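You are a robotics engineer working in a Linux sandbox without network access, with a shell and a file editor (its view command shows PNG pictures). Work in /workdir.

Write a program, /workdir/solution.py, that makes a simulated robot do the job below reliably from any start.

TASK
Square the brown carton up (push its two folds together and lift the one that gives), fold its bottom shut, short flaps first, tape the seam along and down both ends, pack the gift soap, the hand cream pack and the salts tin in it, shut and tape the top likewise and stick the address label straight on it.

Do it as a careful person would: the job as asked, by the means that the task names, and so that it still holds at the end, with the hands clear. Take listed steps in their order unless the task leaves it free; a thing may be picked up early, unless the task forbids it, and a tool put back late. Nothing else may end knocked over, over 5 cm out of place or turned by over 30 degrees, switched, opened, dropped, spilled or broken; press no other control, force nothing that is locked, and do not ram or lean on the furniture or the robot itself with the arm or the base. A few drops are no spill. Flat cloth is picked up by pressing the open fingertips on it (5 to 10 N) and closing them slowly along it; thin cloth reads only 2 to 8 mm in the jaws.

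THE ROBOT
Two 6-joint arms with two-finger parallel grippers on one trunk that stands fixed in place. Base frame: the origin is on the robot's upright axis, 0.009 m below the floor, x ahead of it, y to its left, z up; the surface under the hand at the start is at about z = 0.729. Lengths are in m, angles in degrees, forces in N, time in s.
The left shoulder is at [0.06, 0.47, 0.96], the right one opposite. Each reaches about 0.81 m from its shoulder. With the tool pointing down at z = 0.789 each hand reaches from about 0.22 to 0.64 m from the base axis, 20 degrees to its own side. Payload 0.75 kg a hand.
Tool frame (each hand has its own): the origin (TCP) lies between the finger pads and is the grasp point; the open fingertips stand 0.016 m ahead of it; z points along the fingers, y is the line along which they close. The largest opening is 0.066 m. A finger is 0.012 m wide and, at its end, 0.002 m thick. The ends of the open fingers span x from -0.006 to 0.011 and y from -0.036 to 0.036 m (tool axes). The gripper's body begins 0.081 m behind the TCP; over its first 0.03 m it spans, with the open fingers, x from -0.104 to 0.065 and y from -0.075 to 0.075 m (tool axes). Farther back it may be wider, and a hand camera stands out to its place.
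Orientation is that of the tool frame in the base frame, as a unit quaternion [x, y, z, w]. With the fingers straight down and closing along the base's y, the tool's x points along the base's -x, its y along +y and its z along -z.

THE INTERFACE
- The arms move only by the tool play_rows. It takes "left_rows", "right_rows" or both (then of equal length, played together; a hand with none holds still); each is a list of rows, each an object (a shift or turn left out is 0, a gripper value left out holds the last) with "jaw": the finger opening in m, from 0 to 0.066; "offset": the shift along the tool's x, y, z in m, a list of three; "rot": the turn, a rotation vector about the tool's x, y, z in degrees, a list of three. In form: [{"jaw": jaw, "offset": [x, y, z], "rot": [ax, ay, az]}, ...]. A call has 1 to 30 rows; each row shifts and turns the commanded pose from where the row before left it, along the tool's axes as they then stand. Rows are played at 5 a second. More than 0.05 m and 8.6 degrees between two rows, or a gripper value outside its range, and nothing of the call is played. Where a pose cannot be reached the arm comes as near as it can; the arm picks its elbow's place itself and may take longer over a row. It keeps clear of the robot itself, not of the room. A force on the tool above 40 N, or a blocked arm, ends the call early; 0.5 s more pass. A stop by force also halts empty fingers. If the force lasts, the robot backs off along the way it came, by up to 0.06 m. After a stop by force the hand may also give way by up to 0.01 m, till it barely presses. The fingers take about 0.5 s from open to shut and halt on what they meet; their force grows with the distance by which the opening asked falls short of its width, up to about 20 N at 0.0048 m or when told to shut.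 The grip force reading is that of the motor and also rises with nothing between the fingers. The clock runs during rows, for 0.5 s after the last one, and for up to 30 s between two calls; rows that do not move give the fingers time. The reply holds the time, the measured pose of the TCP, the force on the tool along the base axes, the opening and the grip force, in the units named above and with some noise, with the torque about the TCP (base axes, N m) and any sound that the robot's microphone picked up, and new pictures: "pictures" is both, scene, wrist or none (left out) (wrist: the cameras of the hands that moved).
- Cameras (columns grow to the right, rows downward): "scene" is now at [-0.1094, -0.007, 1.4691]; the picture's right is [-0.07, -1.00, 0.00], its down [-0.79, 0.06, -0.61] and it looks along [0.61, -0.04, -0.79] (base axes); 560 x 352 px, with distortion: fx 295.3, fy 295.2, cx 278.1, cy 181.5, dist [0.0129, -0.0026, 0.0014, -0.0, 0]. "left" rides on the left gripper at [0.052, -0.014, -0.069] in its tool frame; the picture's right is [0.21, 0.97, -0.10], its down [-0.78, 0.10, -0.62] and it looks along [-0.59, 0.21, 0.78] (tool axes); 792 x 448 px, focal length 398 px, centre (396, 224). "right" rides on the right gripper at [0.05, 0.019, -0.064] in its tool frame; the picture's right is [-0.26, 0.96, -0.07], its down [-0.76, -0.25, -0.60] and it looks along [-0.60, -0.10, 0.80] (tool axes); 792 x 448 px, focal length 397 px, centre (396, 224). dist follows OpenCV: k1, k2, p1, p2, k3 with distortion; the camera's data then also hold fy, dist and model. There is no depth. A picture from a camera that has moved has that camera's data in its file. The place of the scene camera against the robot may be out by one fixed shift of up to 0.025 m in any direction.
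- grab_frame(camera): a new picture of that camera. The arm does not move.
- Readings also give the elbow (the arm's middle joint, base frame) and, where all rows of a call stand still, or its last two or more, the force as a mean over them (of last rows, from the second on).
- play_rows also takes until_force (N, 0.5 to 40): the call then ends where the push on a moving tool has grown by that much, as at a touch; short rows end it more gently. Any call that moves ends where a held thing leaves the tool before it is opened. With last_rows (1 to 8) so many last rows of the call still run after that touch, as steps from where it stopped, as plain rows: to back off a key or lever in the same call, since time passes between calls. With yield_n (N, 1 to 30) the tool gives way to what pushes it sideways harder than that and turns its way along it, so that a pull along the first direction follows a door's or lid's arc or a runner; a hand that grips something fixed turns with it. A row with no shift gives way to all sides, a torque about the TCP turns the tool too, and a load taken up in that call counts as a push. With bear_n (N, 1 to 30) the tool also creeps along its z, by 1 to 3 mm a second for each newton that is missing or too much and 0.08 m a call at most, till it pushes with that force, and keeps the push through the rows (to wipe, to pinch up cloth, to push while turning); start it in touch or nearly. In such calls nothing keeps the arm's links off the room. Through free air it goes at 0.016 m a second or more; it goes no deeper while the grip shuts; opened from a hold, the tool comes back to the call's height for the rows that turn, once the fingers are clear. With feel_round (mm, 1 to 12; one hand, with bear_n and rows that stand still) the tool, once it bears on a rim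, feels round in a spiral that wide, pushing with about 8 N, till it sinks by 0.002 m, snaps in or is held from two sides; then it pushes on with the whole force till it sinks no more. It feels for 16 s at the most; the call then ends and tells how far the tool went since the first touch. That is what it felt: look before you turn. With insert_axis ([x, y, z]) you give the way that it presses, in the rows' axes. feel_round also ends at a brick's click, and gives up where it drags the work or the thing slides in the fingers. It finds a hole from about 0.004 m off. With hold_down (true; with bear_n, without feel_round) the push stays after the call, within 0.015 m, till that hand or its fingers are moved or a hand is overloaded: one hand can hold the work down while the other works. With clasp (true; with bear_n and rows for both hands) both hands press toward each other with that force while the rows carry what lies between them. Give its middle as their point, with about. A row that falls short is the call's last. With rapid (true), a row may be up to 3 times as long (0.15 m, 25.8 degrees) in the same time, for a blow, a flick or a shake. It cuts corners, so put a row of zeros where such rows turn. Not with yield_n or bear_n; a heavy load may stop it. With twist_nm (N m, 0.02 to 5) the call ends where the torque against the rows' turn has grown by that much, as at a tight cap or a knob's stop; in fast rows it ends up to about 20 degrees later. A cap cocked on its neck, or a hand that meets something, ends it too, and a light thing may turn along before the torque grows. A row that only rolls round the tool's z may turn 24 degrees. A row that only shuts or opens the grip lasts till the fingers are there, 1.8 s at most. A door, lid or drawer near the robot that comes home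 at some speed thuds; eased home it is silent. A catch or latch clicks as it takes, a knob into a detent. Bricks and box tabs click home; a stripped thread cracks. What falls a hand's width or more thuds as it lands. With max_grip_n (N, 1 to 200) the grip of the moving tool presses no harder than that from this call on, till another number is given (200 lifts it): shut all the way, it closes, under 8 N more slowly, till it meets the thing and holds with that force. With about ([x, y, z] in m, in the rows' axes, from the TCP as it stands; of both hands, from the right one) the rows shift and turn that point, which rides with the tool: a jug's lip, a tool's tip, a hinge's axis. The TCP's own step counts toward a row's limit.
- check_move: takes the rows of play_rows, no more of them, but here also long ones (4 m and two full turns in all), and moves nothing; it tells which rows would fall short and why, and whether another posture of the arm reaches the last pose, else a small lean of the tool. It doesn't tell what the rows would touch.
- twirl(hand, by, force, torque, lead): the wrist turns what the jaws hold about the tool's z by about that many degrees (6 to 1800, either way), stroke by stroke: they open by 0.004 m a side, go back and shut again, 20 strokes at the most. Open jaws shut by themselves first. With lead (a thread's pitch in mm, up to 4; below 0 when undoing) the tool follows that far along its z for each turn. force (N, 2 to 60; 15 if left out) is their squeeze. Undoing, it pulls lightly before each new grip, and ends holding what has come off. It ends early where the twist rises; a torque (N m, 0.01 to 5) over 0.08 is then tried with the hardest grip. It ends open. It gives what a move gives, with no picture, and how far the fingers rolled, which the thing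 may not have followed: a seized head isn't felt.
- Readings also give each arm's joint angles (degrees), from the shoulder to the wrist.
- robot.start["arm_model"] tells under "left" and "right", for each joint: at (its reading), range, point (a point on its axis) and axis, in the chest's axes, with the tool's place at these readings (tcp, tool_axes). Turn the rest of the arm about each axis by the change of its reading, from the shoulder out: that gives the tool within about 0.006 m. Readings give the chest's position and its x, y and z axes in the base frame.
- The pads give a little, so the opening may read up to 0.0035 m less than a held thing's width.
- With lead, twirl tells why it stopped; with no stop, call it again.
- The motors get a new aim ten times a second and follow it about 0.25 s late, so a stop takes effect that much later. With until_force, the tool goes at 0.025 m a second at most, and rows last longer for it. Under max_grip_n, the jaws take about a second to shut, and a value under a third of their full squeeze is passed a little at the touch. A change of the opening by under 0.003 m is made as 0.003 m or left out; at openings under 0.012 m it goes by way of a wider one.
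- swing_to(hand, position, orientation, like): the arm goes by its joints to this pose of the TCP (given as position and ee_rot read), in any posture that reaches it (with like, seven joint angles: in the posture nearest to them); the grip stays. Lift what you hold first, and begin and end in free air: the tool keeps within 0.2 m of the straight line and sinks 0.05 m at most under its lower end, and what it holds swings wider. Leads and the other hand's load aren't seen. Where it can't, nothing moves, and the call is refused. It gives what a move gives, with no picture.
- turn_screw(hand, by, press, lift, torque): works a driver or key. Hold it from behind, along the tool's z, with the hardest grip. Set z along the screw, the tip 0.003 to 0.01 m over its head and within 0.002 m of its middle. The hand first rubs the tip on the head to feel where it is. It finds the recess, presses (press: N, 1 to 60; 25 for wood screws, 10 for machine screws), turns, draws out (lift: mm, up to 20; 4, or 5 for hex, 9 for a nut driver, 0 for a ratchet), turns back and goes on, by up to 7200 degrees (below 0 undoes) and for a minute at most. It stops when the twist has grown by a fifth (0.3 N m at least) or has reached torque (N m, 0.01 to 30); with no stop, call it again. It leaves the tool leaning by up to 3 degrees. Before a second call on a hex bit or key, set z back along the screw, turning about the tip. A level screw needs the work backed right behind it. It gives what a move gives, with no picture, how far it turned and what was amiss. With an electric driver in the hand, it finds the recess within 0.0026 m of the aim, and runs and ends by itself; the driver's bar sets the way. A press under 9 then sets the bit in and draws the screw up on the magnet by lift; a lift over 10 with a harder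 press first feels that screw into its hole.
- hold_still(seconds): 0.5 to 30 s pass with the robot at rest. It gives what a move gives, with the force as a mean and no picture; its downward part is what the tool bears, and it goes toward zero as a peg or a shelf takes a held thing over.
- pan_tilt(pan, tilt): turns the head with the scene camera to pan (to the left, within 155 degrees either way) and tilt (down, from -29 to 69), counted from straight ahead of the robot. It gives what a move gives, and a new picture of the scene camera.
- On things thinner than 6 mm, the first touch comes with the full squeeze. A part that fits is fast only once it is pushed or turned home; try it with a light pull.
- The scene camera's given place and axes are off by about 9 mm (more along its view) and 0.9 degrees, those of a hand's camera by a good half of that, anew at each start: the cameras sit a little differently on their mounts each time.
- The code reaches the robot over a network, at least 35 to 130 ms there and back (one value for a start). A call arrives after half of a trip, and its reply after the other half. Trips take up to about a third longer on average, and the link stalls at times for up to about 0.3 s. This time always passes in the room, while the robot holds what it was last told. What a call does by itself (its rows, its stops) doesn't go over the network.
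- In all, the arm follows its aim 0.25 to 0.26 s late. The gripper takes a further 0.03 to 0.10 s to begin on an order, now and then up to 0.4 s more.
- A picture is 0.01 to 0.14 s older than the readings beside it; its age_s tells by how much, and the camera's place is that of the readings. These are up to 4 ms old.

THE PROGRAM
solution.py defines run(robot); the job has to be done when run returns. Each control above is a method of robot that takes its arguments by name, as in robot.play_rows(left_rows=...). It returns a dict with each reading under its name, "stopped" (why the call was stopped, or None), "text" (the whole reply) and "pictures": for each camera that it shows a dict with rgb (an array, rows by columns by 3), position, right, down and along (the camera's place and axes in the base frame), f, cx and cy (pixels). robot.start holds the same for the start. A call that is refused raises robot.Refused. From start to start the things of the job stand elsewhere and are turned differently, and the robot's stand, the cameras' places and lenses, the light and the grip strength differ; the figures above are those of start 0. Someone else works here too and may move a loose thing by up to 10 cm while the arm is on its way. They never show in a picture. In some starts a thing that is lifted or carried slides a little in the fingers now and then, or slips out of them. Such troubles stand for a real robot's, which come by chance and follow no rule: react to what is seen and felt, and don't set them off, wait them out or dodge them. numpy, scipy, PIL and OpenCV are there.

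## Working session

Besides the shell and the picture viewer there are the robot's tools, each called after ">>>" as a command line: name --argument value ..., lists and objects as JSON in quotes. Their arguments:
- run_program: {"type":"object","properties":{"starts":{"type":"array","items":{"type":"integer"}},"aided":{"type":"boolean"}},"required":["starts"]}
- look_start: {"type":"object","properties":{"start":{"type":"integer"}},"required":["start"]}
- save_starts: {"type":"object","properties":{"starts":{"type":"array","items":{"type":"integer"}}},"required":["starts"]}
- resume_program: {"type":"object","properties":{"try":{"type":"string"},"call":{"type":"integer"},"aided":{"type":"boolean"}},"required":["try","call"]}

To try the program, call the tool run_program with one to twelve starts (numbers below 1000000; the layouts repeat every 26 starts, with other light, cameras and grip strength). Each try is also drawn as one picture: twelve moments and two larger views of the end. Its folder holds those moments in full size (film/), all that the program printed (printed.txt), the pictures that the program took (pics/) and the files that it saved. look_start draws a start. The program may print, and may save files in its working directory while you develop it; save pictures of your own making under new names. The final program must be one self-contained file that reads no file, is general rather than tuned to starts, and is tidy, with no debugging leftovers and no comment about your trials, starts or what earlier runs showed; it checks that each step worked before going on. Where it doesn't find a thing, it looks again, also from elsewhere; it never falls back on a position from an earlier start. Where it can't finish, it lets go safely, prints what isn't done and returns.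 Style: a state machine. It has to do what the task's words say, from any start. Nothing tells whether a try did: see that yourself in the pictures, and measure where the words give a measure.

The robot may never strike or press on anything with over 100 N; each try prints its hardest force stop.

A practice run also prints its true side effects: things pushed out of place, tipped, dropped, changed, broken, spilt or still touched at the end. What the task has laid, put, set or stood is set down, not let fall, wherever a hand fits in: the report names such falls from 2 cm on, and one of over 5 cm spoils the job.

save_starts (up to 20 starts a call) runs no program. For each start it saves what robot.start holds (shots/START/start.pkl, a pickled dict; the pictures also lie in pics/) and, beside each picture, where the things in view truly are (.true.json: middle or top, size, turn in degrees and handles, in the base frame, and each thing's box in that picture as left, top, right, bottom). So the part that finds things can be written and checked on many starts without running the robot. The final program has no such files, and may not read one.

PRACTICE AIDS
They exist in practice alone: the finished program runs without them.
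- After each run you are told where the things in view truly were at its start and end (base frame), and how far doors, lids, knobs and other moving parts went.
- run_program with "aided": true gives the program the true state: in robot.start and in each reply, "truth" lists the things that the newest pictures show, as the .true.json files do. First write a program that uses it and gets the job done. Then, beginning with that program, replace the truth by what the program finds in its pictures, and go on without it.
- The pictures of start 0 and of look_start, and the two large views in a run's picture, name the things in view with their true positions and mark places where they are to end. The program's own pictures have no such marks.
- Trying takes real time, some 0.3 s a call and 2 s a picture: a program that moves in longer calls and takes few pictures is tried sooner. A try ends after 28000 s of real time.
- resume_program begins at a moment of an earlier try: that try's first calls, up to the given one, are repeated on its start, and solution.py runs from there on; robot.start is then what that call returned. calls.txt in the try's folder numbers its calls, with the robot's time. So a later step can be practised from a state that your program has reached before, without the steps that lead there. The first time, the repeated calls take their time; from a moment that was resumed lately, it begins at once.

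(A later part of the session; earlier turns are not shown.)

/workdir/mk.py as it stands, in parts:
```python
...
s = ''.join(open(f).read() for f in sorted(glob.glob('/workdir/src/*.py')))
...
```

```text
truly, at the start (base frame, m): brown carton middle [0.402, 0.048, 0.716], turned -101.0 degrees; gift soap middle [0.486, 0.334, 0.734], turned -88.0 degrees; brown carton inside top [0.358, 0.056, 0.793], turned -101.0 degrees; hand cream pack middle [0.37, 0.352, 0.736], turned -81.0 degrees; salts tin middle [0.312, 0.325, 0.741], turned -119.0 degrees; address label middle [0.43, -0.434, 0.798], turned -96.0 degrees; brown carton back bottom flap middle [0.287, -0.083, 0.725], turned to 0.0 degrees (shut 90.0, open 0.0); brown carton back wall middle [0.375, -0.099, 0.725], turned to 178.0 degrees (shut 90.0, open 0.0); brown carton front bottom flap middle [0.315, 0.064, 0.716], turned to 0.0 degrees (shut 90.0, open 0.0); order tray middle [0.392, 0.346, 0.72], turned 92.0 degrees; brown carton left bottom flap middle [0.325, 0.098, 0.723], turned to 0.0 degrees (shut 90.0, open 0.0); brown carton back top flap middle [0.462, -0.115, 0.725], turned to 0.0 degrees (shut 90.0, open 0.0); brown carton left wall middle [0.408, 0.083, 0.723], turned to 2.0 degrees (shut 90.0, open 0.0); brown carton front top flap middle [0.489, 0.032, 0.716], turned to 0.0 degrees (shut 90.0, open 0.0); red tape gun middle [0.439, -0.289, 0.751], turned -6.0 degrees; brown carton left top flap middle [0.492, 0.067, 0.723], turned to 0.0 degrees (shut 90.0, open 0.0)
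truly, at the end (base frame, m): brown carton middle [0.422, 0.062, 0.767], turned -25.0 degrees; address label middle [0.386, -0.039, 0.819], turned -114.0 degrees; red tape gun middle [0.437, -0.285, 0.751], turned -3.0 degrees; brown carton back top flap middle [0.38, -0.046, 0.817], turned to 90.2 degrees (shut 90.0, open 0.0); brown carton back wall middle [0.364, -0.081, 0.767], turned to 92.6 degrees (shut 90.0, open 0.0); tape board middle [0.432, -0.364, 0.718], turned -96.0 degrees; label feeder middle [0.455, -0.437, 0.76], turned -96.0 degrees; order tray middle [0.392, 0.346, 0.72], turned 92.0 degrees; brown carton left top flap middle [0.327, 0.023, 0.814], turned to 89.9 degrees (shut 90.0, open 0.0); brown carton front top flap middle [0.406, 0.027, 0.817], turned to 90.2 degrees (shut 90.0, open 0.0); brown carton right top flap middle [0.459, -0.041, 0.814], turned to 89.9 degrees (shut 90.0, open 0.0); brown carton left wall middle [0.291, 0.037, 0.767], turned to 87.4 degrees (shut 90.0, open 0.0); brown carton right wall middle [0.495, -0.056, 0.767], turned to 87.4 degrees (shut 90.0, open 0.0); carton leaflet middle [0.674, 0.369, 0.847], turned -88.0 degrees
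truly, parts that move: brown carton back bottom flap turns from 90 (shut) to 0 (open) degrees: 0 at the start, -4.6 to 90.3 on the way, 90 at the end; brown carton back wall turns from 90 (shut) to 0 (open) degrees: 178 at the start, 45 to 178 on the way, 92.6 at the end; brown carton front bottom flap turns from 90 (shut) to 0 (open) degrees: 0 at the start, 0 to 90.3 on the way, 90 at the end; brown carton left bottom flap turns from 90 (shut) to 0 (open) degrees: 0 at the start, 0 to 144.9 on the way, 89.8 at the end; brown carton back top flap turns from 90 (shut) to 0 (open) degrees: 0 at the start, -4.1 to 90.3 on the way, 90.2 at the end; brown carton left wall turns from 90 (shut) to 0 (open) degrees: 2 at the start, 2 to 135 on the way, 87.4 at the end; brown carton front top flap turns from 90 (shut) to 0 (open) degrees: 0 at the start, 0 to 90.3 on the way, 90.2 at the end; brown carton left top flap turns from 90 (shut) to 0 (open) degrees: 0 at the start, 0 to 127.6 on the way, 89.9 at the end

start 162: the program ran to its end; ended at 1191 s after 762 calls; force stops 0; side effects: none; picture: runs/095_start162/film.png
truly, at the start (base frame, m): brown carton middle [0.425, 0.067, 0.725], turned -88.0 degrees; gift soap middle [0.527, 0.392, 0.745], turned -29.0 degrees; brown carton inside top [0.38, 0.066, 0.802], turned -88.0 degrees; hand cream pack middle [0.502, 0.33, 0.747], turned -36.0 degrees; salts tin middle [0.436, 0.286, 0.751], turned -50.0 degrees; address label middle [0.47, -0.418, 0.806], turned -86.0 degrees; brown carton back bottom flap middle [0.341, -0.085, 0.734], turned to 0.0 degrees (shut 90.0, open 0.0); brown carton back wall middle [0.429, -0.082, 0.734], turned to 178.0 degrees (shut 90.0, open 0.0);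 brown carton front bottom flap middle [0.336, 0.065, 0.725], turned to 0.0 degrees (shut 90.0, open 0.0); brown carton left bottom flap middle [0.339, 0.1, 0.732], turned to 0.0 degrees (shut 90.0, open 0.0); brown carton back top flap middle [0.518, -0.08, 0.734], turned to 0.0 degrees (shut 90.0, open 0.0); brown carton left wall middle [0.424, 0.102, 0.732], turned to 2.0 degrees (shut 90.0, open 0.0); red tape gun middle [0.453, -0.273, 0.76], turned 4.0 degrees; brown carton front top flap middle [0.513, 0.07, 0.725], turned to 0.0 degrees (shut 90.0, open 0.0); brown carton left top flap middle [0.509, 0.105, 0.732], turned to 0.0 degrees (shut 90.0, open 0.0); order tray middle [0.496, 0.343, 0.73], turned 134.0 degrees
truly, at the end (base frame, m): brown carton middle [0.424, 0.053, 0.776], turned -26.0 degrees; address label middle [0.388, -0.048, 0.828], turned -116.0 degrees; brown carton left top flap middle [0.328, 0.017, 0.823], turned to 89.9 degrees (shut 90.0, open 0.0); brown carton front top flap middle [0.407, 0.019, 0.826], turned to 90.2 degrees (shut 90.0, open 0.0); brown carton left wall middle [0.293, 0.032, 0.776], turned to 87.4 degrees (shut 90.0, open 0.0); red tape gun middle [0.465, -0.281, 0.76], turned 5.0 degrees; brown carton back top flap middle [0.379, -0.053, 0.826], turned to 90.2 degrees (shut 90.0, open 0.0); label feeder middle [0.496, -0.416, 0.769], turned -86.0 degrees; brown carton back wall middle [0.363, -0.088, 0.776], turned to 92.6 degrees (shut 90.0, open 0.0); tape board middle [0.46, -0.348, 0.727], turned -86.0 degrees; order tray middle [0.496, 0.343, 0.73], turned 134.0 degrees; brown carton right top flap middle [0.459, -0.051, 0.823], turned to 89.9 degrees (shut 90.0, open 0.0); brown carton right wall middle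 [0.494, -0.066, 0.776], turned to 87.4 degrees (shut 90.0, open 0.0); brown carton back bottom flap middle [0.379, -0.053, 0.725], turned to 90.0 degrees (shut 90.0, open 0.0)
truly, parts that move: brown carton back bottom flap turns from 90 (shut) to 0 (open) degrees: 0 at the start, -6.4 to 90.3 on the way, 90 at the end; brown carton back wall turns from 90 (shut) to 0 (open) degrees: 178 at the start, 45 to 178 on the way, 92.6 at the end; brown carton front bottom flap turns from 90 (shut) to 0 (open) degrees: 0 at the start, 0 to 90.3 on the way, 90 at the end; brown carton left bottom flap turns from 90 (shut) to 0 (open) degrees: 0 at the start, 0 to 144.6 on the way, 89.8 at the end; brown carton back top flap turns from 90 (shut) to 0 (open) degrees: 0 at the start, -2.7 to 90.3 on the way, 90.2 at the end; brown carton left wall turns from 90 (shut) to 0 (open) degrees: 2 at the start, 2 to 135 on the way, 87.4 at the end; brown carton front top flap turns from 90 (shut) to 0 (open) degrees: 0 at the start, -0.6 to 90.3 on the way, 90.2 at the end; brown carton left top flap turns from 90 (shut) to 0 (open) degrees: 0 at the start, 0 to 126.9 on the way, 89.9 at the end

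start 163: the program ran to its end; ended at 1129 s after 742 calls; force stops 0; side effects: none; picture: runs/095_start163/film.png
truly, at the start (base frame, m): brown carton middle [0.464, 0.043, 0.718], turned -86.0 degrees; gift soap middle [0.418, 0.24, 0.737], turned -161.0 degrees; brown carton inside top [0.42, 0.04, 0.795], turned -86.0 degrees; hand cream pack middle [0.37, 0.306, 0.738], turned -147.0 degrees; salts tin middle [0.331, 0.404, 0.743], turned -54.0 degrees; address label middle [0.542, -0.439, 0.8], turned -86.0 degrees; label feeder middle [0.568, -0.437, 0.762], turned -86.0 degrees; order tray middle [0.38, 0.323, 0.723], turned 22.0 degrees; brown carton left bottom flap middle [0.377, 0.072, 0.725], turned to 0.0 degrees (shut 90.0, open 0.0); brown carton left wall middle [0.462, 0.078, 0.725], turned to 2.0 degrees (shut 90.0, open 0.0); brown carton front bottom flap middle [0.376, 0.037, 0.718], turned to 0.0 degrees (shut 90.0, open 0.0); brown carton left top flap middle [0.547, 0.083, 0.725], turned to 0.0 degrees (shut 90.0, open 0.0); tape board middle [0.531, -0.37, 0.721], turned -86.0 degrees; brown carton front top flap middle [0.553, 0.049, 0.718], turned to 0.0 degrees (shut 90.0, open 0.0); carton leaflet middle [0.704, 0.289, 0.849], turned -85.0 degrees
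truly, at the end (base frame, m): brown carton middle [0.417, 0.057, 0.769], turned -26.0 degrees; address label middle [0.377, -0.042, 0.822], turned -115.0 degrees; order tray middle [0.38, 0.323, 0.723], turned 22.0 degrees; brown carton left top flap middle [0.321, 0.02, 0.816], turned to 89.9 degrees (shut 90.0, open 0.0); brown carton back top flap middle [0.373, -0.05, 0.82], turned to 90.2 degrees (shut 90.0, open 0.0); brown carton front top flap middle [0.4, 0.022, 0.82], turned to 90.2 degrees (shut 90.0, open 0.0); brown carton back wall middle [0.356, -0.084, 0.769], turned to 92.5 degrees (shut 90.0, open 0.0); brown carton left wall middle [0.286, 0.035, 0.769], turned to 87.5 degrees (shut 90.0, open 0.0); brown carton right top flap middle [0.452, -0.047, 0.816], turned to 89.9 degrees (shut 90.0, open 0.0); red tape gun middle [0.522, -0.293, 0.754], turned 6.0 degrees; tape board middle [0.531, -0.37, 0.721], turned -86.0 degrees; brown carton right wall middle [0.487, -0.062, 0.769], turned to 87.5 degrees (shut 90.0, open 0.0); label feeder middle [0.568, -0.437, 0.762], turned -86.0 degrees; carton leaflet middle [0.704, 0.289, 0.849], turned -85.0 degrees
truly, parts that move: brown carton left bottom flap turns from 90 (shut) to 0 (open) degrees: 0 at the start, 0 to 145.2 on the way, 89.8 at the end; brown carton left wall turns from 90 (shut) to 0 (open) degrees: 2 at the start, 2 to 135 on the way, 87.5 at the end; brown carton front bottom flap turns from 90 (shut) to 0 (open) degrees: 0 at the start, 0 to 90.3 on the way, 90 at the end; brown carton left top flap turns from 90 (shut) to 0 (open) degrees: 0 at the start, 0 to 128.9 on the way, 89.9 at the end; brown carton front top flap turns from 90 (shut) to 0 (open) degrees: 0 at the start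, -0.2 to 90.3 on the way, 90.2 at the end; brown carton back wall turns from 90 (shut) to 0 (open) degrees: 178 at the start, 45 to 178 on the way, 92.5 at the end; brown carton back top flap turns from 90 (shut) to 0 (open) degrees: 0 at the start, -2.1 to 90.3 on the way, 90.2 at the end; brown carton back bottom flap turns from 90 (shut) to 0 (open) degrees: 0 at the start, -4.8 to 90.3 on the way, 90 at the end
```

```bash
cd /workdir && ./py fv.py 95
```

```text
runs/095_start152 2 1 
runs/095_start153 2 1 
runs/095_start154 2 1 
runs/095_start155 2 1 
runs/095_start156 2 1 
runs/095_start157 2 1 
runs/095_start158 2 1 
runs/095_start159 2 1 
runs/095_start160 2 1 
runs/095_start161 2 1 
runs/095_start162 2 1 
runs/095_start163 2 1 
```

View /workdir/tmp/a.png

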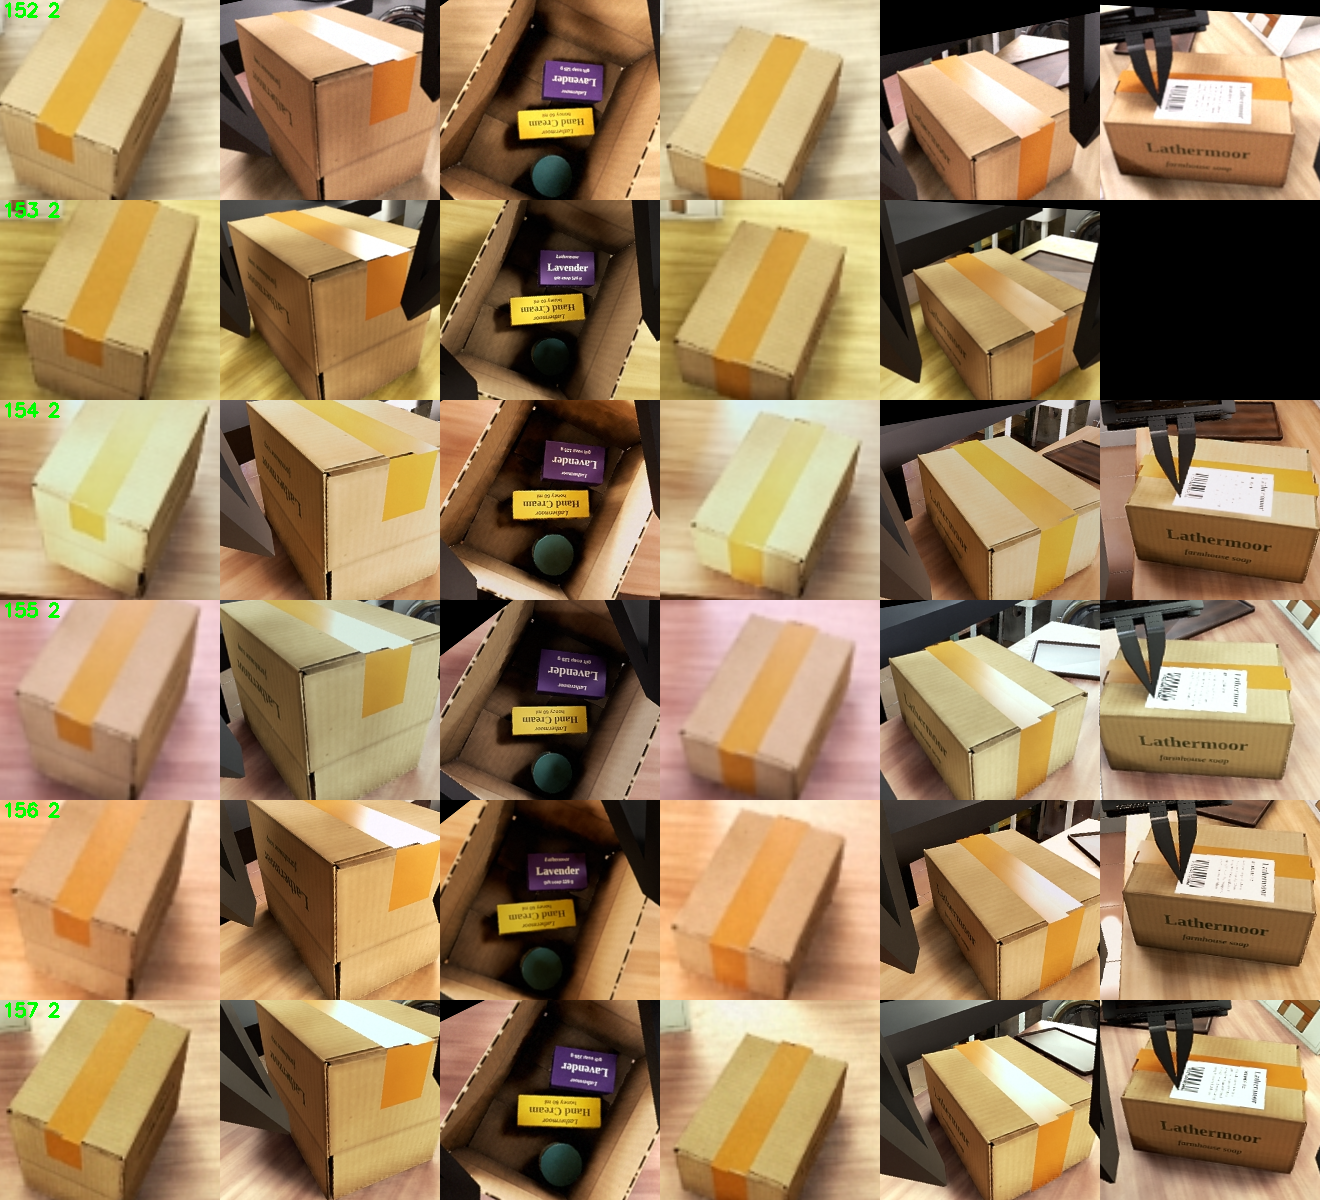

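View /workdir/tmp/b.png

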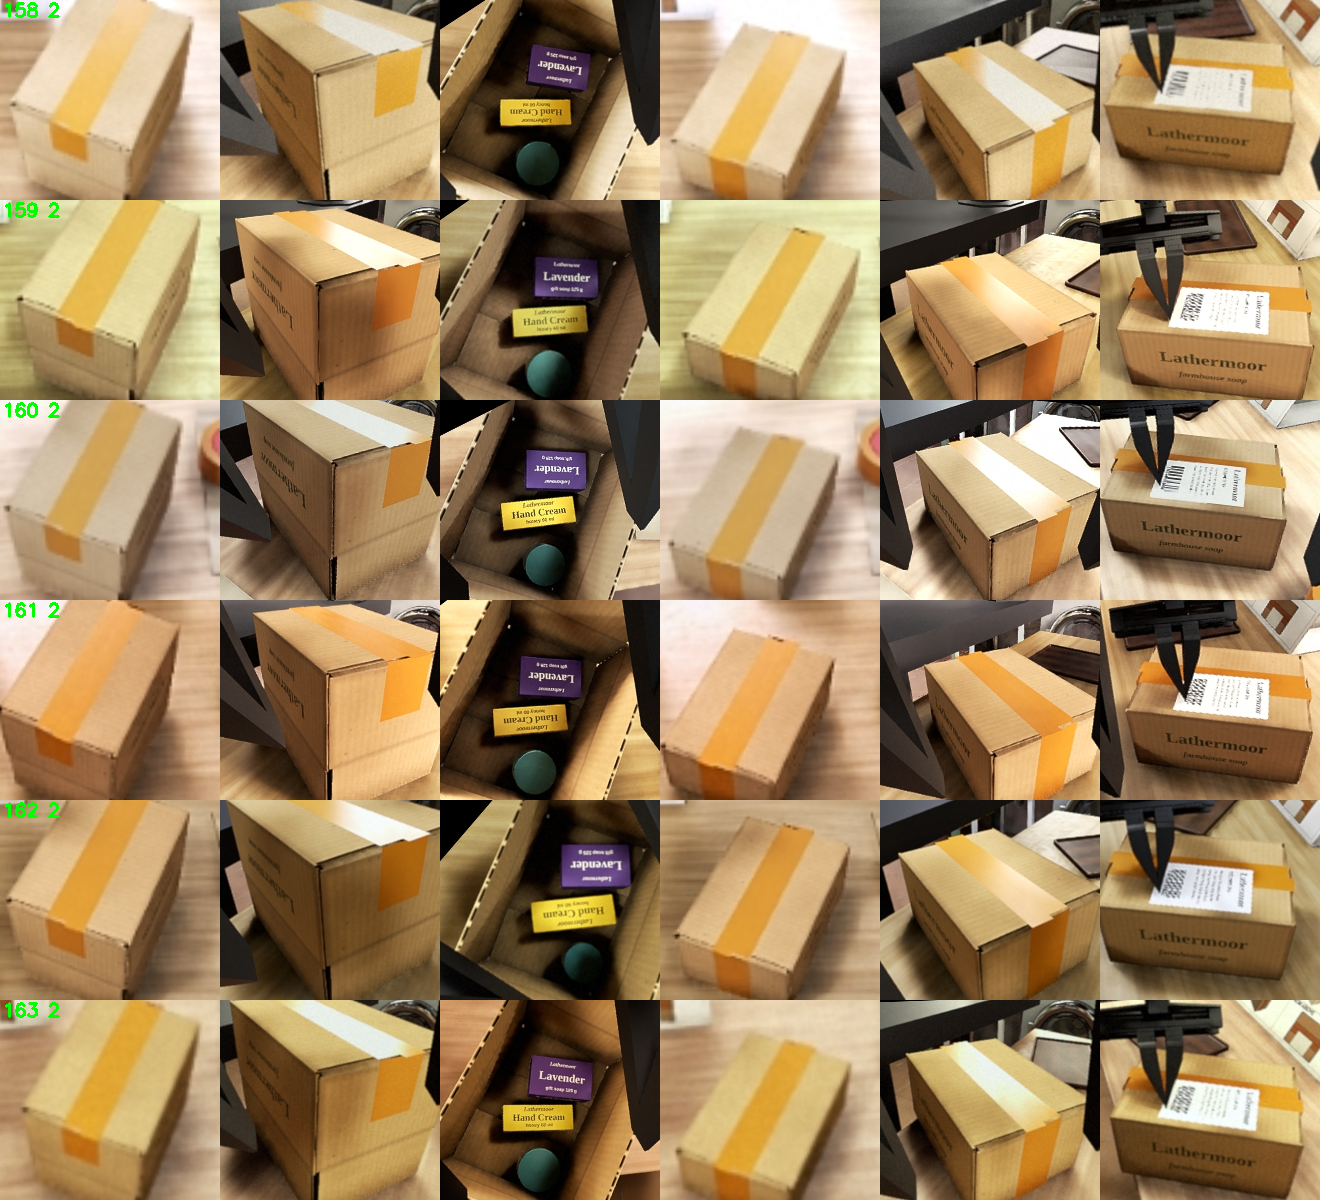

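View /workdir/runs/095_start153/film.png

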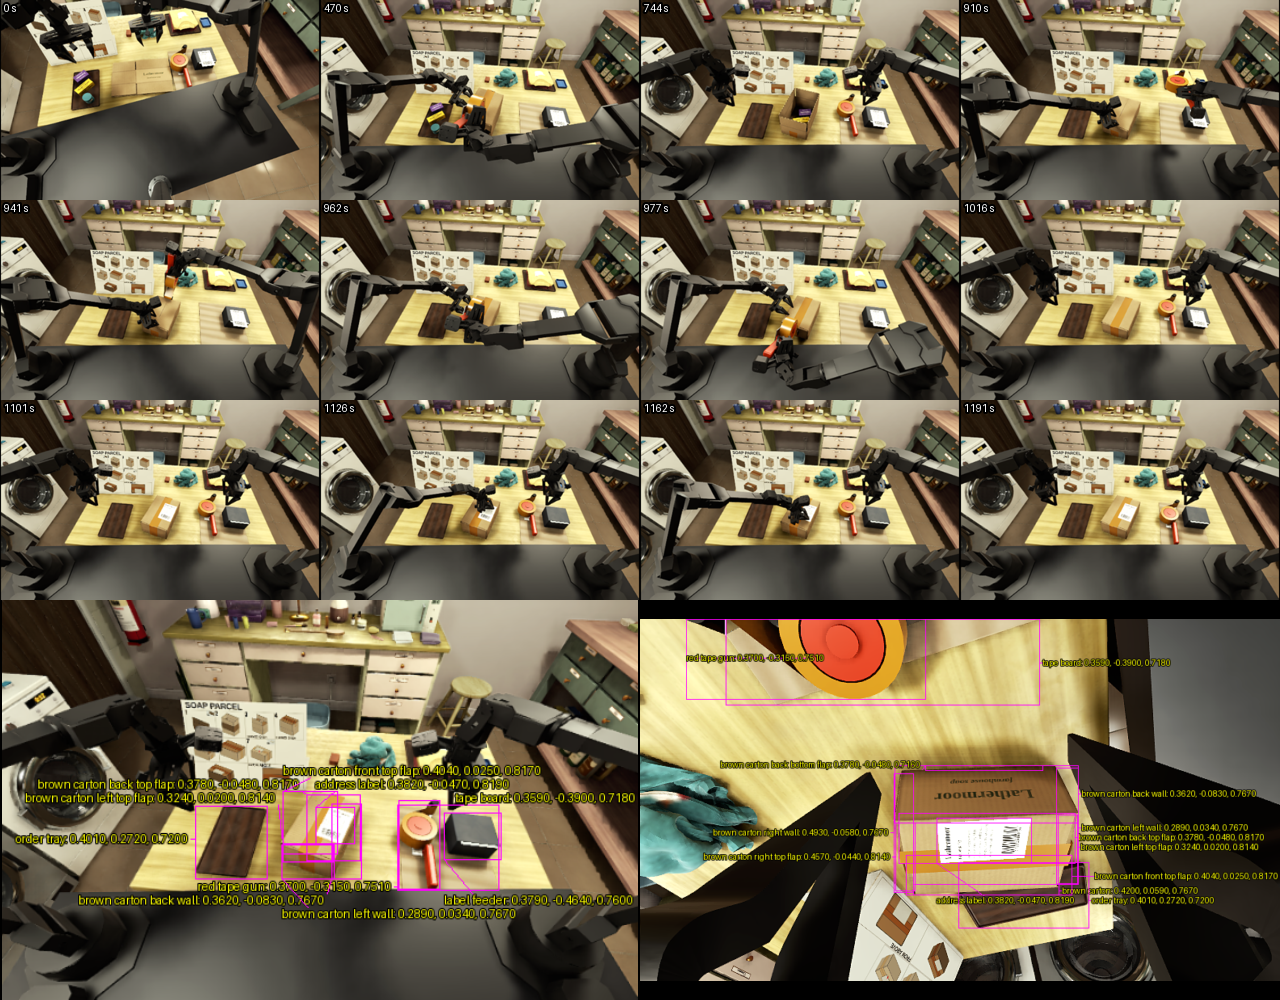

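>>> run_program --starts '[164,165]'

```text
start 164: the program ran to its end; ended at 1126 s after 771 calls; force stops 0; side effects: none; picture: runs/096_start164/film.png
truly, at the start (base frame, m): brown carton middle [0.4, 0.066, 0.721], turned -102.0 degrees; gift soap middle [0.569, 0.361, 0.741], turned -28.0 degrees; brown carton inside top [0.356, 0.076, 0.798], turned -102.0 degrees; hand cream pack middle [0.489, 0.373, 0.742], turned -104.0 degrees; salts tin middle [0.412, 0.334, 0.748], turned 90.0 degrees; address label middle [0.424, -0.439, 0.803], turned -97.0 degrees; brown carton back wall middle [0.368, -0.08, 0.73], turned to 178.0 degrees (shut 90.0, open 0.0); brown carton back bottom flap middle [0.281, -0.061, 0.73], turned to 0.0 degrees (shut 90.0, open 0.0); order tray middle [0.491, 0.369, 0.725], turned 95.0 degrees; brown carton back top flap middle [0.454, -0.099, 0.73], turned to 0.0 degrees (shut 90.0, open 0.0); brown carton front bottom flap middle [0.313, 0.085, 0.721], turned to 0.0 degrees (shut 90.0, open 0.0); brown carton left wall middle [0.407, 0.1, 0.728], turned to 2.0 degrees (shut 90.0, open 0.0); brown carton left bottom flap middle [0.324, 0.118, 0.728], turned to 0.0 degrees (shut 90.0, open 0.0); brown carton front top flap middle [0.486, 0.047, 0.721], turned to 0.0 degrees (shut 90.0, open 0.0); brown carton left top flap middle [0.49, 0.082, 0.728], turned to 0.0 degrees (shut 90.0, open 0.0); red tape gun middle [0.435, -0.294, 0.757], turned -7.0 degrees
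truly, at the end (base frame, m): brown carton middle [0.428, 0.054, 0.772], turned -26.0 degrees; address label middle [0.39, -0.047, 0.825], turned -116.0 degrees; red tape gun middle [0.436, -0.295, 0.757], turned -4.0 degrees; brown carton left top flap middle [0.332, 0.017, 0.819], turned to 89.9 degrees (shut 90.0, open 0.0); label feeder middle [0.45, -0.442, 0.765], turned -97.0 degrees; brown carton back top flap middle [0.383, -0.052, 0.823], turned to 90.2 degrees (shut 90.0, open 0.0); tape board middle [0.428, -0.369, 0.724], turned -97.0 degrees; brown carton front top flap middle [0.412, 0.02, 0.823], turned to 90.2 degrees (shut 90.0, open 0.0); brown carton back wall middle [0.366, -0.087, 0.772], turned to 92.3 degrees (shut 90.0, open 0.0); brown carton left wall middle [0.297, 0.032, 0.772], turned to 87.7 degrees (shut 90.0, open 0.0); order tray middle [0.491, 0.369, 0.725], turned 95.0 degrees; brown carton right top flap middle [0.463, -0.05, 0.819], turned to 89.9 degrees (shut 90.0, open 0.0); brown carton right wall middle [0.498, -0.065, 0.772], turned to 87.7 degrees (shut 90.0, open 0.0); brown carton back bottom flap middle [0.383, -0.052, 0.721], turned to 90.0 degrees (shut 90.0, open 0.0)
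truly, parts that move: brown carton back wall turns from 90 (shut) to 0 (open) degrees: 178 at the start, 45 to 178 on the way, 92.3 at the end; brown carton back bottom flap turns from 90 (shut) to 0 (open) degrees: 0 at the start, -6.9 to 90.3 on the way, 90 at the end; brown carton back top flap turns from 90 (shut) to 0 (open) degrees: 0 at the start, -1.6 to 90.3 on the way, 90.2 at the end; brown carton front bottom flap turns from 90 (shut) to 0 (open) degrees: 0 at the start, 0 to 90.3 on the way, 90 at the end; brown carton left wall turns from 90 (shut) to 0 (open) degrees: 2 at the start, 2 to 135 on the way, 87.7 at the end; brown carton left bottom flap turns from 90 (shut) to 0 (open) degrees: 0 at the start, 0 to 146.6 on the way, 89.8 at the end; brown carton front top flap turns from 90 (shut) to 0 (open) degrees: 0 at the start, 0 to 90.3 on the way, 90.2 at the end; brown carton left top flap turns from 90 (shut) to 0 (open) degrees: 0 at the start, 0 to 124.6 on the way, 89.9 at the end

start 165: the program ran to its end; ended at 954 s after 382 calls; force stops 2, the hardest at 48 N; side effects: none; picture: runs/096_start165/film.png
truly, at the start (base frame, m): brown carton middle [0.427, 0.105, 0.718], turned -81.0 degrees; gift soap middle [0.428, 0.485, 0.736], turned 48.0 degrees; brown carton inside top [0.383, 0.098, 0.795], turned -81.0 degrees; hand cream pack middle [0.486, 0.41, 0.738], turned 15.0 degrees; salts tin middle [0.465, 0.345, 0.744], turned 7.0 degrees; address label middle [0.512, -0.41, 0.799], turned -92.0 degrees; order tray middle [0.465, 0.421, 0.722], turned -159.0 degrees; brown carton back bottom flap middle [0.362, -0.056, 0.727], turned to 0.0 degrees (shut 90.0, open 0.0); brown carton back wall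 middle [0.45, -0.043, 0.727], turned to 178.0 degrees (shut 90.0, open 0.0); brown carton front bottom flap middle [0.339, 0.092, 0.718], turned to 0.0 degrees (shut 90.0, open 0.0); brown carton left bottom flap middle [0.337, 0.127, 0.724], turned to 0.0 degrees (shut 90.0, open 0.0); brown carton left wall middle [0.421, 0.14, 0.724], turned to 2.0 degrees (shut 90.0, open 0.0); brown carton back top flap middle [0.537, -0.029, 0.727], turned to 0.0 degrees (shut 90.0, open 0.0); brown carton front top flap middle [0.514, 0.119, 0.718], turned to 0.0 degrees (shut 90.0, open 0.0); brown carton left top flap middle [0.505, 0.153, 0.724], turned to 0.0 degrees (shut 90.0, open 0.0); carton leaflet middle [0.758, 0.372, 0.849], turned -90.0 degrees
truly, at the end (base frame, m): brown carton middle [0.374, -0.238, 0.875], turned 160.0 degrees; gift soap middle [0.428, 0.485, 0.736], turned 48.0 degrees; brown carton inside top [0.331, -0.305, 0.916], turned 160.0 degrees; hand cream pack middle [0.486, 0.41, 0.738], turned 15.0 degrees; salts tin middle [0.465, 0.345, 0.744], turned 7.0 degrees; address label middle [0.512, -0.41, 0.799], turned -92.0 degrees; brown carton left bottom flap middle [0.39, -0.326, 0.951], turned to 83.6 degrees (shut 90.0, open 0.0); brown carton front bottom flap middle [0.34, -0.226, 0.956], turned to 0.0 degrees (shut 90.0, open 0.0); brown carton left wall middle [0.442, -0.345, 0.92], turned to 88.3 degrees (shut 90.0, open 0.0); brown carton back bottom flap middle [0.284, -0.37, 0.954], turned to -1.3 degrees (shut 90.0, open 0.0); brown carton back wall middle [0.318, -0.381, 0.873], turned to 91.7 degrees (shut 90.0, open 0.0); brown carton right bottom flap middle [0.265, -0.281, 0.887], turned to 90.1 degrees (shut 90.0, open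 0.0); brown carton left top flap middle [0.474, -0.357, 0.842], turned to 1.3 degrees (shut 90.0, open 0.0); brown carton front top flap middle [0.408, -0.253, 0.794], turned to 3.5 degrees (shut 90.0, open 0.0); brown carton right wall middle [0.25, -0.275, 0.828], turned to 88.3 degrees (shut 90.0, open 0.0); brown carton back top flap middle [0.351, -0.395, 0.792], turned to -3.1 degrees (shut 90.0, open 0.0)
truly, parts that move: brown carton back bottom flap turns from 90 (shut) to 0 (open) degrees: 0 at the start, -3.3 to 1.3 on the way, -1.3 at the end; brown carton back wall turns from 90 (shut) to 0 (open) degrees: 178 at the start, 45 to 178 on the way, 91.7 at the end; brown carton front bottom flap turns from 90 (shut) to 0 (open) degrees: 0 at the start, 0 to 0 on the way, 0 at the end; brown carton left bottom flap turns from 90 (shut) to 0 (open) degrees: 0 at the start, 0 to 143.7 on the way, 83.6 at the end; brown carton left wall turns from 90 (shut) to 0 (open) degrees: 2 at the start, 2 to 135 on the way, 88.3 at the end; brown carton back top flap turns from 90 (shut) to 0 (open) degrees: 0 at the start, -3.1 to 0.5 on the way, -3.1 at the end; brown carton front top flap turns from 90 (shut) to 0 (open) degrees: 0 at the start, 0 to 14.4 on the way, 3.5 at the end; brown carton left top flap turns from 90 (shut) to 0 (open) degrees: 0 at the start, 0 to 1.8 on the way, 1.3 at the end
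fold_short_flaps: stopped in row 4 (left hand): the force on the tool passed its limit at 40 N (the readings are from after the stop); the commanded pose is now the measured one
fold_short_flaps: stopped in row 3 (left hand): the force on the tool passed its limit at 48 N (the readings are from after the stop); the commanded pose is now the measured one
review: the carton is not as it should be
review: the carton is not as it should be
review: the carton is not as it should be
review: the carton is not as it should be
review: the carton is not as it should be
review: the carton is not as it should be
review: the carton is not as it should be
review: the carton is not as it should be
review: the carton is not as it should be
review: the carton is not as it should be
review: the carton is not as it should be
review: the carton is not as it should be
review: the carton is not as it should be
review: the carton is not as it should be
Not done: shutting and taping its bottom, packing the goods, shutting and taping the top, sticking the label on, putting the tape gun back
```

View /workdir/runs/096_start165/film.png

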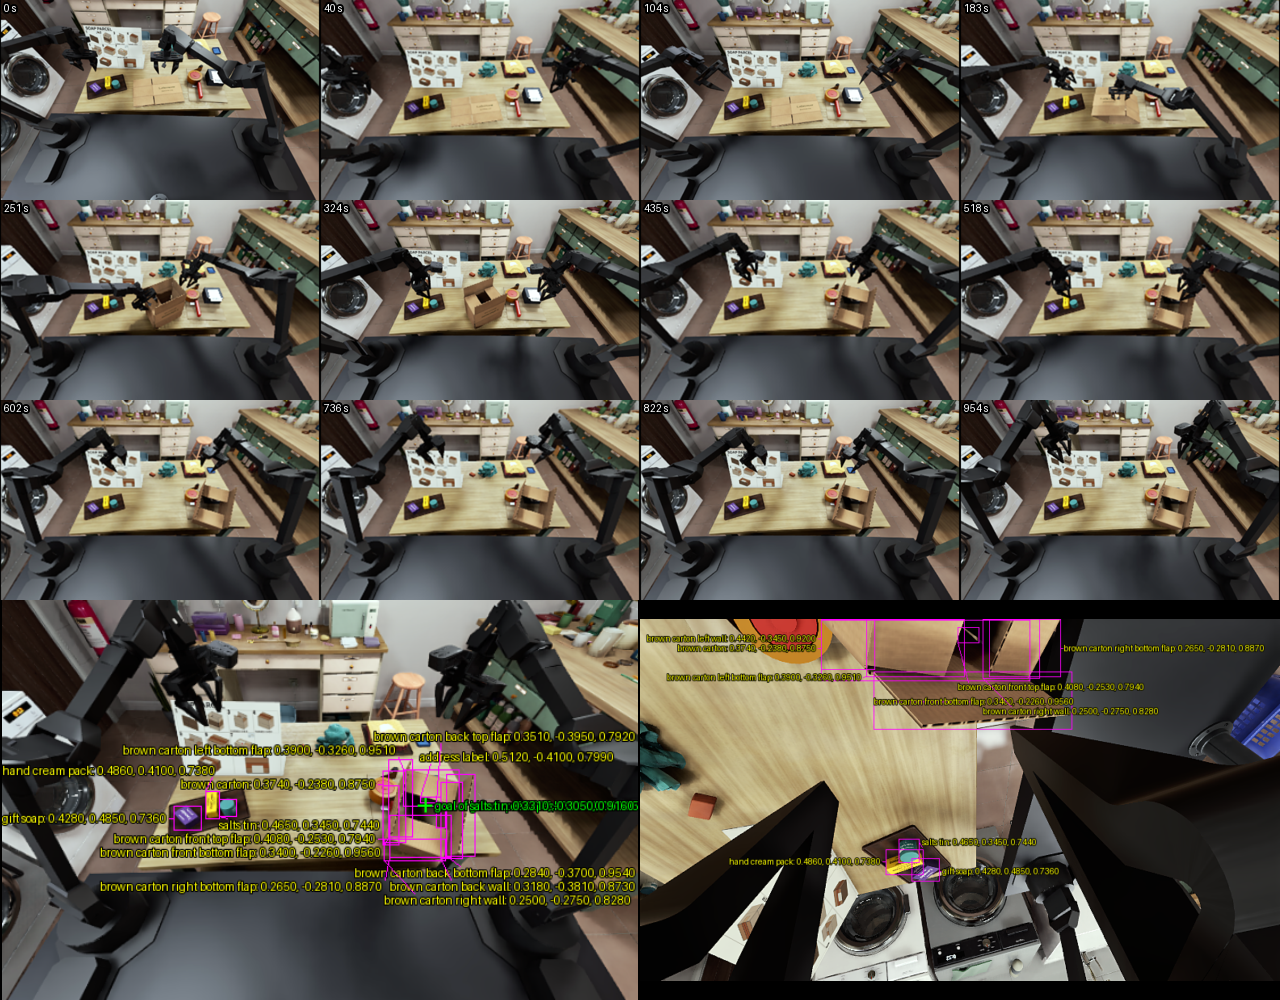

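```bash
cd /workdir && awk '{printf "%s:%s%s ", $1,$2,substr($4,1,1)} NR==240{exit}' runs/096_start165/calls.txt | cut -c600-; echo; ls runs/096_start165/pics/*.png | sed 's/.*\///;s/.png//' | tr '\n' ' ' | cut -c200-1100; ls runs/096_start165/film
```

```text
:102.0g 70:104.0g 71:104.0g 72:104.7g 73:104.8g 74:111.5p 75:113.0p 76:113.1g 77:113.2g 78:113.3g 79:118.7p 80:120.7p 81:122.1p 82:123.9p 83:125.3p 84:126.7p 85:130.9p 86:131.0g 87:131.1g 88:131.2g 89:132.4p 90:132.5g 91:132.6g 92:132.7g 93:137.3p 94:138.5p 95:138.5g 96:138.6g 97:138.7g 98:140.3p 99:142.0p 100:143.2p 101:145.0p 102:147.2p 103:149.8p 104:153.0p 105:154.2p 106:155.4p 107:156.8p 108:158.2p 109:159.6p 110:161.2p 111:162.4p 112:163.8p 113:167.0p 114:170.1p 115:182.7h 116:187.1p 117:193.7p 118:195.3p 119:195.4g 120:195.5g 121:195.6g 122:202.6p 123:202.7g 124:202.8g 125:202.9g 126:207.2p 127:209.0p 128:215.6p 129:217.6p 130:219.0p 131:220.3p 132:222.7p 133:229.4p 134:230.7p 135:230.7g 136:230.8g 137:230.9g 138:236.9p 139:237.0g 140:237.1g 141:237.1g 142:240.3p 143:241.5p 144:242.7p 145:243.9p 146:245.1p 147:246.5p 148:247.8p 149:249.4p 150:250.8p 151:252.2p 152:253.4p 153:254.6p 154:256.0p 155:257.4p 156:259.8p 157:274.4h 158:277.8p 159:282.8p 160:282.9g 161:283.0g 162:283.1g 163:285.8p 164:285.9g 165:285.9g 166:286.0g 167:292.1p 168:292.1g 169:292.2g 170:292.3g 171:295.5p 172:296.7p 173:297.8p 174:299.0p 175:300.2p 176:301.6p 177:303.3p 178:305.4h 179:306.4p 180:308.2p 181:309.0s 182:310.0p 183:311.8p 184:312.6s 185:317.8p 186:317.9g 187:318.0g 188:318.1g 189:318.3g 190:318.4g 191:318.5g 192:323.5p 193:323.6g 194:323.7g 195:323.8g 196:329.9p 197:330.0g 198:330.1g 199:330.2g 200:333.5p 201:334.6p 202:336.0p 203:337.2p 204:338.4p 205:339.8p 206:341.2p 207:342.8p 208:344.0p 209:345.2p 210:346.4p 211:347.6p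 212:348.9p 213:350.5p 214:351.6p 215:353.7h 216:354.7p 217:356.5p 218:357.3s 219:358.3p 220:360.1p 221:360.9s 222:366.1p 223:366.2g 224:366.3g 225:366.4g 226:394.9h 227:395.9p 228:397.7p 229:398.5s 230:399.5p 231:401.3p 232:402.1s 233:404.6p 234:404.7g 235:404.8g 236:404.8g 237:435.3h 238:436.3p 239:438.1p 240:438.9s 

065_right 068_right 072_right 075_right 080_left 081_scene 082_right 083_scene 084_right 085_scene 089_left 090_right 091_scene 101_left 102_right 103_scene 105_left 106_right 107_scene 110_left 111_right 112_scene 139_left 140_right 141_scene 143_left 144_right 145_scene 157_left 158_right 159_scene 161_left 162_right 163_scene 184_left 185_right 186_scene 188_left 189_right 190_scene 192_left 193_right 194_scene 211_left 212_right 213_scene 214_left 215_right 216_scene 218_left 219_right 220_scene 222_left 223_right 224_scene 249_left 250_right 251_scene 261_left 262_right 263_scene 273_left 274_right 275_scene 285_left 286_right 287_scene 297_left 298_right 299_scene 309_left 310_right 311_scene 321_left 322_right 323_scene 333_left 334_right 335_scene 345_left 346_right 347_scene 357_left 358_right 359_scene 369_left 370_right 371_scene 380_left 381_right 382_scene 391_left 392_right 
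00_0s.png
01_40s.png
02_104s.png
03_183s.png
04_251s.png
05_324s.png
06_435s.png
07_518s.png
08_602s.png
09_736s.png
10_822s.png
11_954s.png
```

```bash
cd /workdir && ./py - <<'E'
import cv2,numpy as np
d='runs/096_start165/pics/'
rows=[]
for a in (157,184,211):
    ims=[cv2.imread(d+'%03d_%s.png'%(a+i,c)) for i,c in enumerate(('left','right','scene'))]
    ims[2]=ims[2][90:250,150:430]
    rows.append(np.hstack([cv2.resize(i,(528,299),interpolation=cv2.INTER_AREA) for i in ims]))
cv2.imwrite('tmp/a.png',np.vstack(rows))
E
cat mk.py | head -60; cat off.py; cat ed.py
```

```text
#!/usr/bin/env python3
"""mk.py [-r RUN[:start] CALL|STATE] [-f FIRST] [-s STOP,..] [--final] [--dry] extra...: builds solution.py from src/*.py (+ dev/harness.py + dev/extra.py)"""
import sys, pickle, base64, zlib, py_compile, show, glob, argparse, re
ap = argparse.ArgumentParser(); ap.add_argument('-r', nargs=2); ap.add_argument('-f'); ap.add_argument('-s', default=''); ap.add_argument('-o', default='/workdir/solution.py')
ap.add_argument('--final', action='store_true'); ap.add_argument('--dry', action='store_true'); ap.add_argument('extra', nargs='*'); a = ap.parse_args()
s = ''.join(open(f).read() for f in sorted(glob.glob('/workdir/src/*.py')))
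if a.final:
    s = ''.join(l for l in s.splitlines(True) if not l.rstrip().endswith('#D'))
    import wrapl; open('/workdir/tmp/unwrapped.py', 'w').write(s); s = wrapl.wrap_source(s)
else:
    s += open('/workdir/dev/harness.py').read() + 'STOP = %r\nFIRST = %r\nRESUME = None\n' % (a.s.split(','), a.f)
    if a.r:
        d = pickle.load(open(show.rundir(a.r[0]) + '/dev.pkl', 'rb'))
        if a.r[1].isdigit(): call = int(a.r[1])
        else:
            name, _, nth = a.r[1].partition('#')
            call = int(re.findall(r'\[(\d+)\] == %s ' % name, open(show.rundir(a.r[0]) + '/log.txt').read())[int(nth or 0)])
        truth = dict(d['truth0']); reading = {}
        if d['pics'] and d['pics'][0]['call'] <= call: truth.update(d['pics'][0]['truth']); reading.update(d['pics'][0]['reading'])
        for r in d['rec']:
            if r['call'] <= call: truth.update({t['name']: t for t in r['reply'].get('truth') or []}); reading.update(r['reply'])
        if 'left_position' not in reading: reading = dict([r['reply'] for r in d['rec'] if 'left_position' in r['reply']][0])
        reading.pop('truth', 0); reading = {k: v for k, v in reading.items() if not k.startswith(('heard', 'stop')) and 'out of reach' not in k}
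        blob = dict(truth=truth, job=d['snaps'][call], call=call, reading=reading)
        s += 'RESUME = pickle.loads(zlib.decompress(base64.b64decode(%r)))\n' % base64.b64encode(zlib.compress(pickle.dumps(blob)))
        print('resume', show.rundir(a.r[0])[9:], call)
    s += ''.join(open('/workdir/dev/' + f + '.py').read() for f in a.extra)
open(a.o, 'w').write(s); py_compile.compile(a.o, doraise=True)
if a.dry:
    import dry; dry.main(*([a.r[0], call] if a.r else []))
"""offline helpers: the program's module, and views of a recorded run placed by that run's calibration"""
import sys; sys.path.insert(0,'/workdir')
import show, pickle, subprocess, numpy as np, cv2, dry, os
np.set_printoptions(precision=4, suppress=True, linewidth=180)
_p='/workdir/tmp/_off%d.py'%os.getpid()
subprocess.run(['/workdir/mk.py','-o',_p]+(['aid'] if os.path.exists('/workdir/dev/aid.py') else []),check=True)
S = dry.module(_p); os.remove(_p)
def record(run): return pickle.load(open(show.rundir(run)+'/dev.pkl','rb'))
def job_of(d, call=None):
    class R: start=[p['reading'] for p in d['pics'] if 'left_position' in p['reading']][0]
    job=S.Job(R); S.DEV.job=job
    S.thaw(d['snaps'][max(c for c in d['snaps'] if call is None or c<=call)],job); return job
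def view_of(job,p):
    pic=dict(p['pic'],rgb=cv2.imdecode(p['png'],1)[:,:,::-1])
    for a in job.arms.values(): a.read(p['reading'])
    job.arms.call=lambda *a,**k: dict(pictures={p['cam']:pic})
    v=job.eyes.look(p['cam']); del job.arms.call; return v
def pic(d,call): return min(d['pics'],key=lambda p:abs(p['call']-call))
def dump(ims,cols=3,w=475):
    ims=[cv2.resize(i,None,fx=w/i.shape[1],fy=w/i.shape[1],interpolation=cv2.INTER_AREA if w<i.shape[1] else cv2.INTER_CUBIC) for i in ims]
    cv2.imwrite('/workdir/tmp/a.png',show.mosaic([i[:,:,::-1] if i.ndim==3 else np.dstack([i]*3) for i in ims],cols))

def draw(v,shape,col=(0,255,0),im=None,z=1):
    if im is None: im=cv2.resize(v.rgb,None,fx=z,fy=z,interpolation=cv2.INTER_CUBIC)
    z=im.shape[1]/v.rgb.shape[1]; a,b,t,sp=S.edge_pieces(shape,v); C=S.corners_of(shape)
    P=[(v.project(C[a]*(1-u)+C[b]*u)+0.5)*z-0.5 for u in (t-sp/4,t+sp/4)]
    for p,q in zip(*P): cv2.line(im,tuple((p*16).astype(int)),tuple((q*16).astype(int)),col,1,cv2.LINE_AA,4)
    return im
def crop(v,im,shape,m=0.1,asp=1.5):
    z=im.shape[1]/v.rgb.shape[1]; P=np.clip(v.project(S.corners_of(shape)),0,v.rgb.shape[1::-1])*z; c=(P.min(0)+P.max(0))/2; w=max(np.ptp(P[:,0]),np.ptp(P[:,1])*asp,20)*(1+m)
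    return cv2.getRectSubPix(im,(int(w),int(w/asp)),tuple(np.round(c)))
def true_carton(job,p):
    C=S.true_carton(job.carton,p['truth'],p['fresh']); C.place=S.shifted(C.place,job.bias); return C
"""helpers for editing src: put(file, 'def name', text) replaces a def/class block; sub(file, old, new)"""
import re, glob
def path(f): return glob.glob('/workdir/src/%s*' % f)[0] if str(f)[0].isdigit() else '/workdir/' + f
def sub(f, old, new, n=1):
    p = path(f); s = open(p).read(); assert s.count(old) == n or (n == 0 and old in s), (s.count(old), old); open(p, 'w').write(s.replace(old, new))
def put(f, text, after=None):
    """replaces the def of the same name and indent (first line of text), or adds it after another def / at the end"""
    p = path(f); L = open(p).read().split('\n'); text = text.strip('\n')
    m = re.search(r'^( *)(def|class) (\w+)', text, re.M); ind = m.group(1)
    def span(name):
        for i, l in enumerate(L):
            if re.match(r'%s(def|class) %s\b' % (ind, name), l):
                j = i + 1
                while j < len(L) and (not L[j].strip() or L[j].startswith(ind + ' ')): j += 1
                while not L[j - 1].strip(): j -= 1
                while L[i - 1].startswith(ind + '@'): i -= 1
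                return i, j
    s = span(m.group(3)); gap = [''] * (1 if ind else 2)
    if s: L[s[0]:s[1]] = text.split('\n')
    elif after: j = span(after)[1]; L[j:j] = gap + text.split('\n')
    else:
        while not L[-1].strip(): L.pop()
        L += gap + text.split('\n') + ['']
    open(p, 'w').write('\n'.join(L))
def puts(f, text, after=None):
    ind = re.search(r'^( *)(def|class) ', text, re.M).group(1)
    for part in re.split(r'\n\n+(?=%s(?:def|class|@)\b)' % ind, text.strip('\n')):
        put(f, part, after); after = re.search(r'(?:def|class) (\w+)', part).group(1)
def drop(f, name, ind='    '):
    put(f, '%sdef %s(): @@DROP' % (ind, name)); p = path(f); s = open(p).read()
    open(p, 'w').write(re.sub(r'\n\n+ *def \w+\(\): @@DROP', '', s))
```

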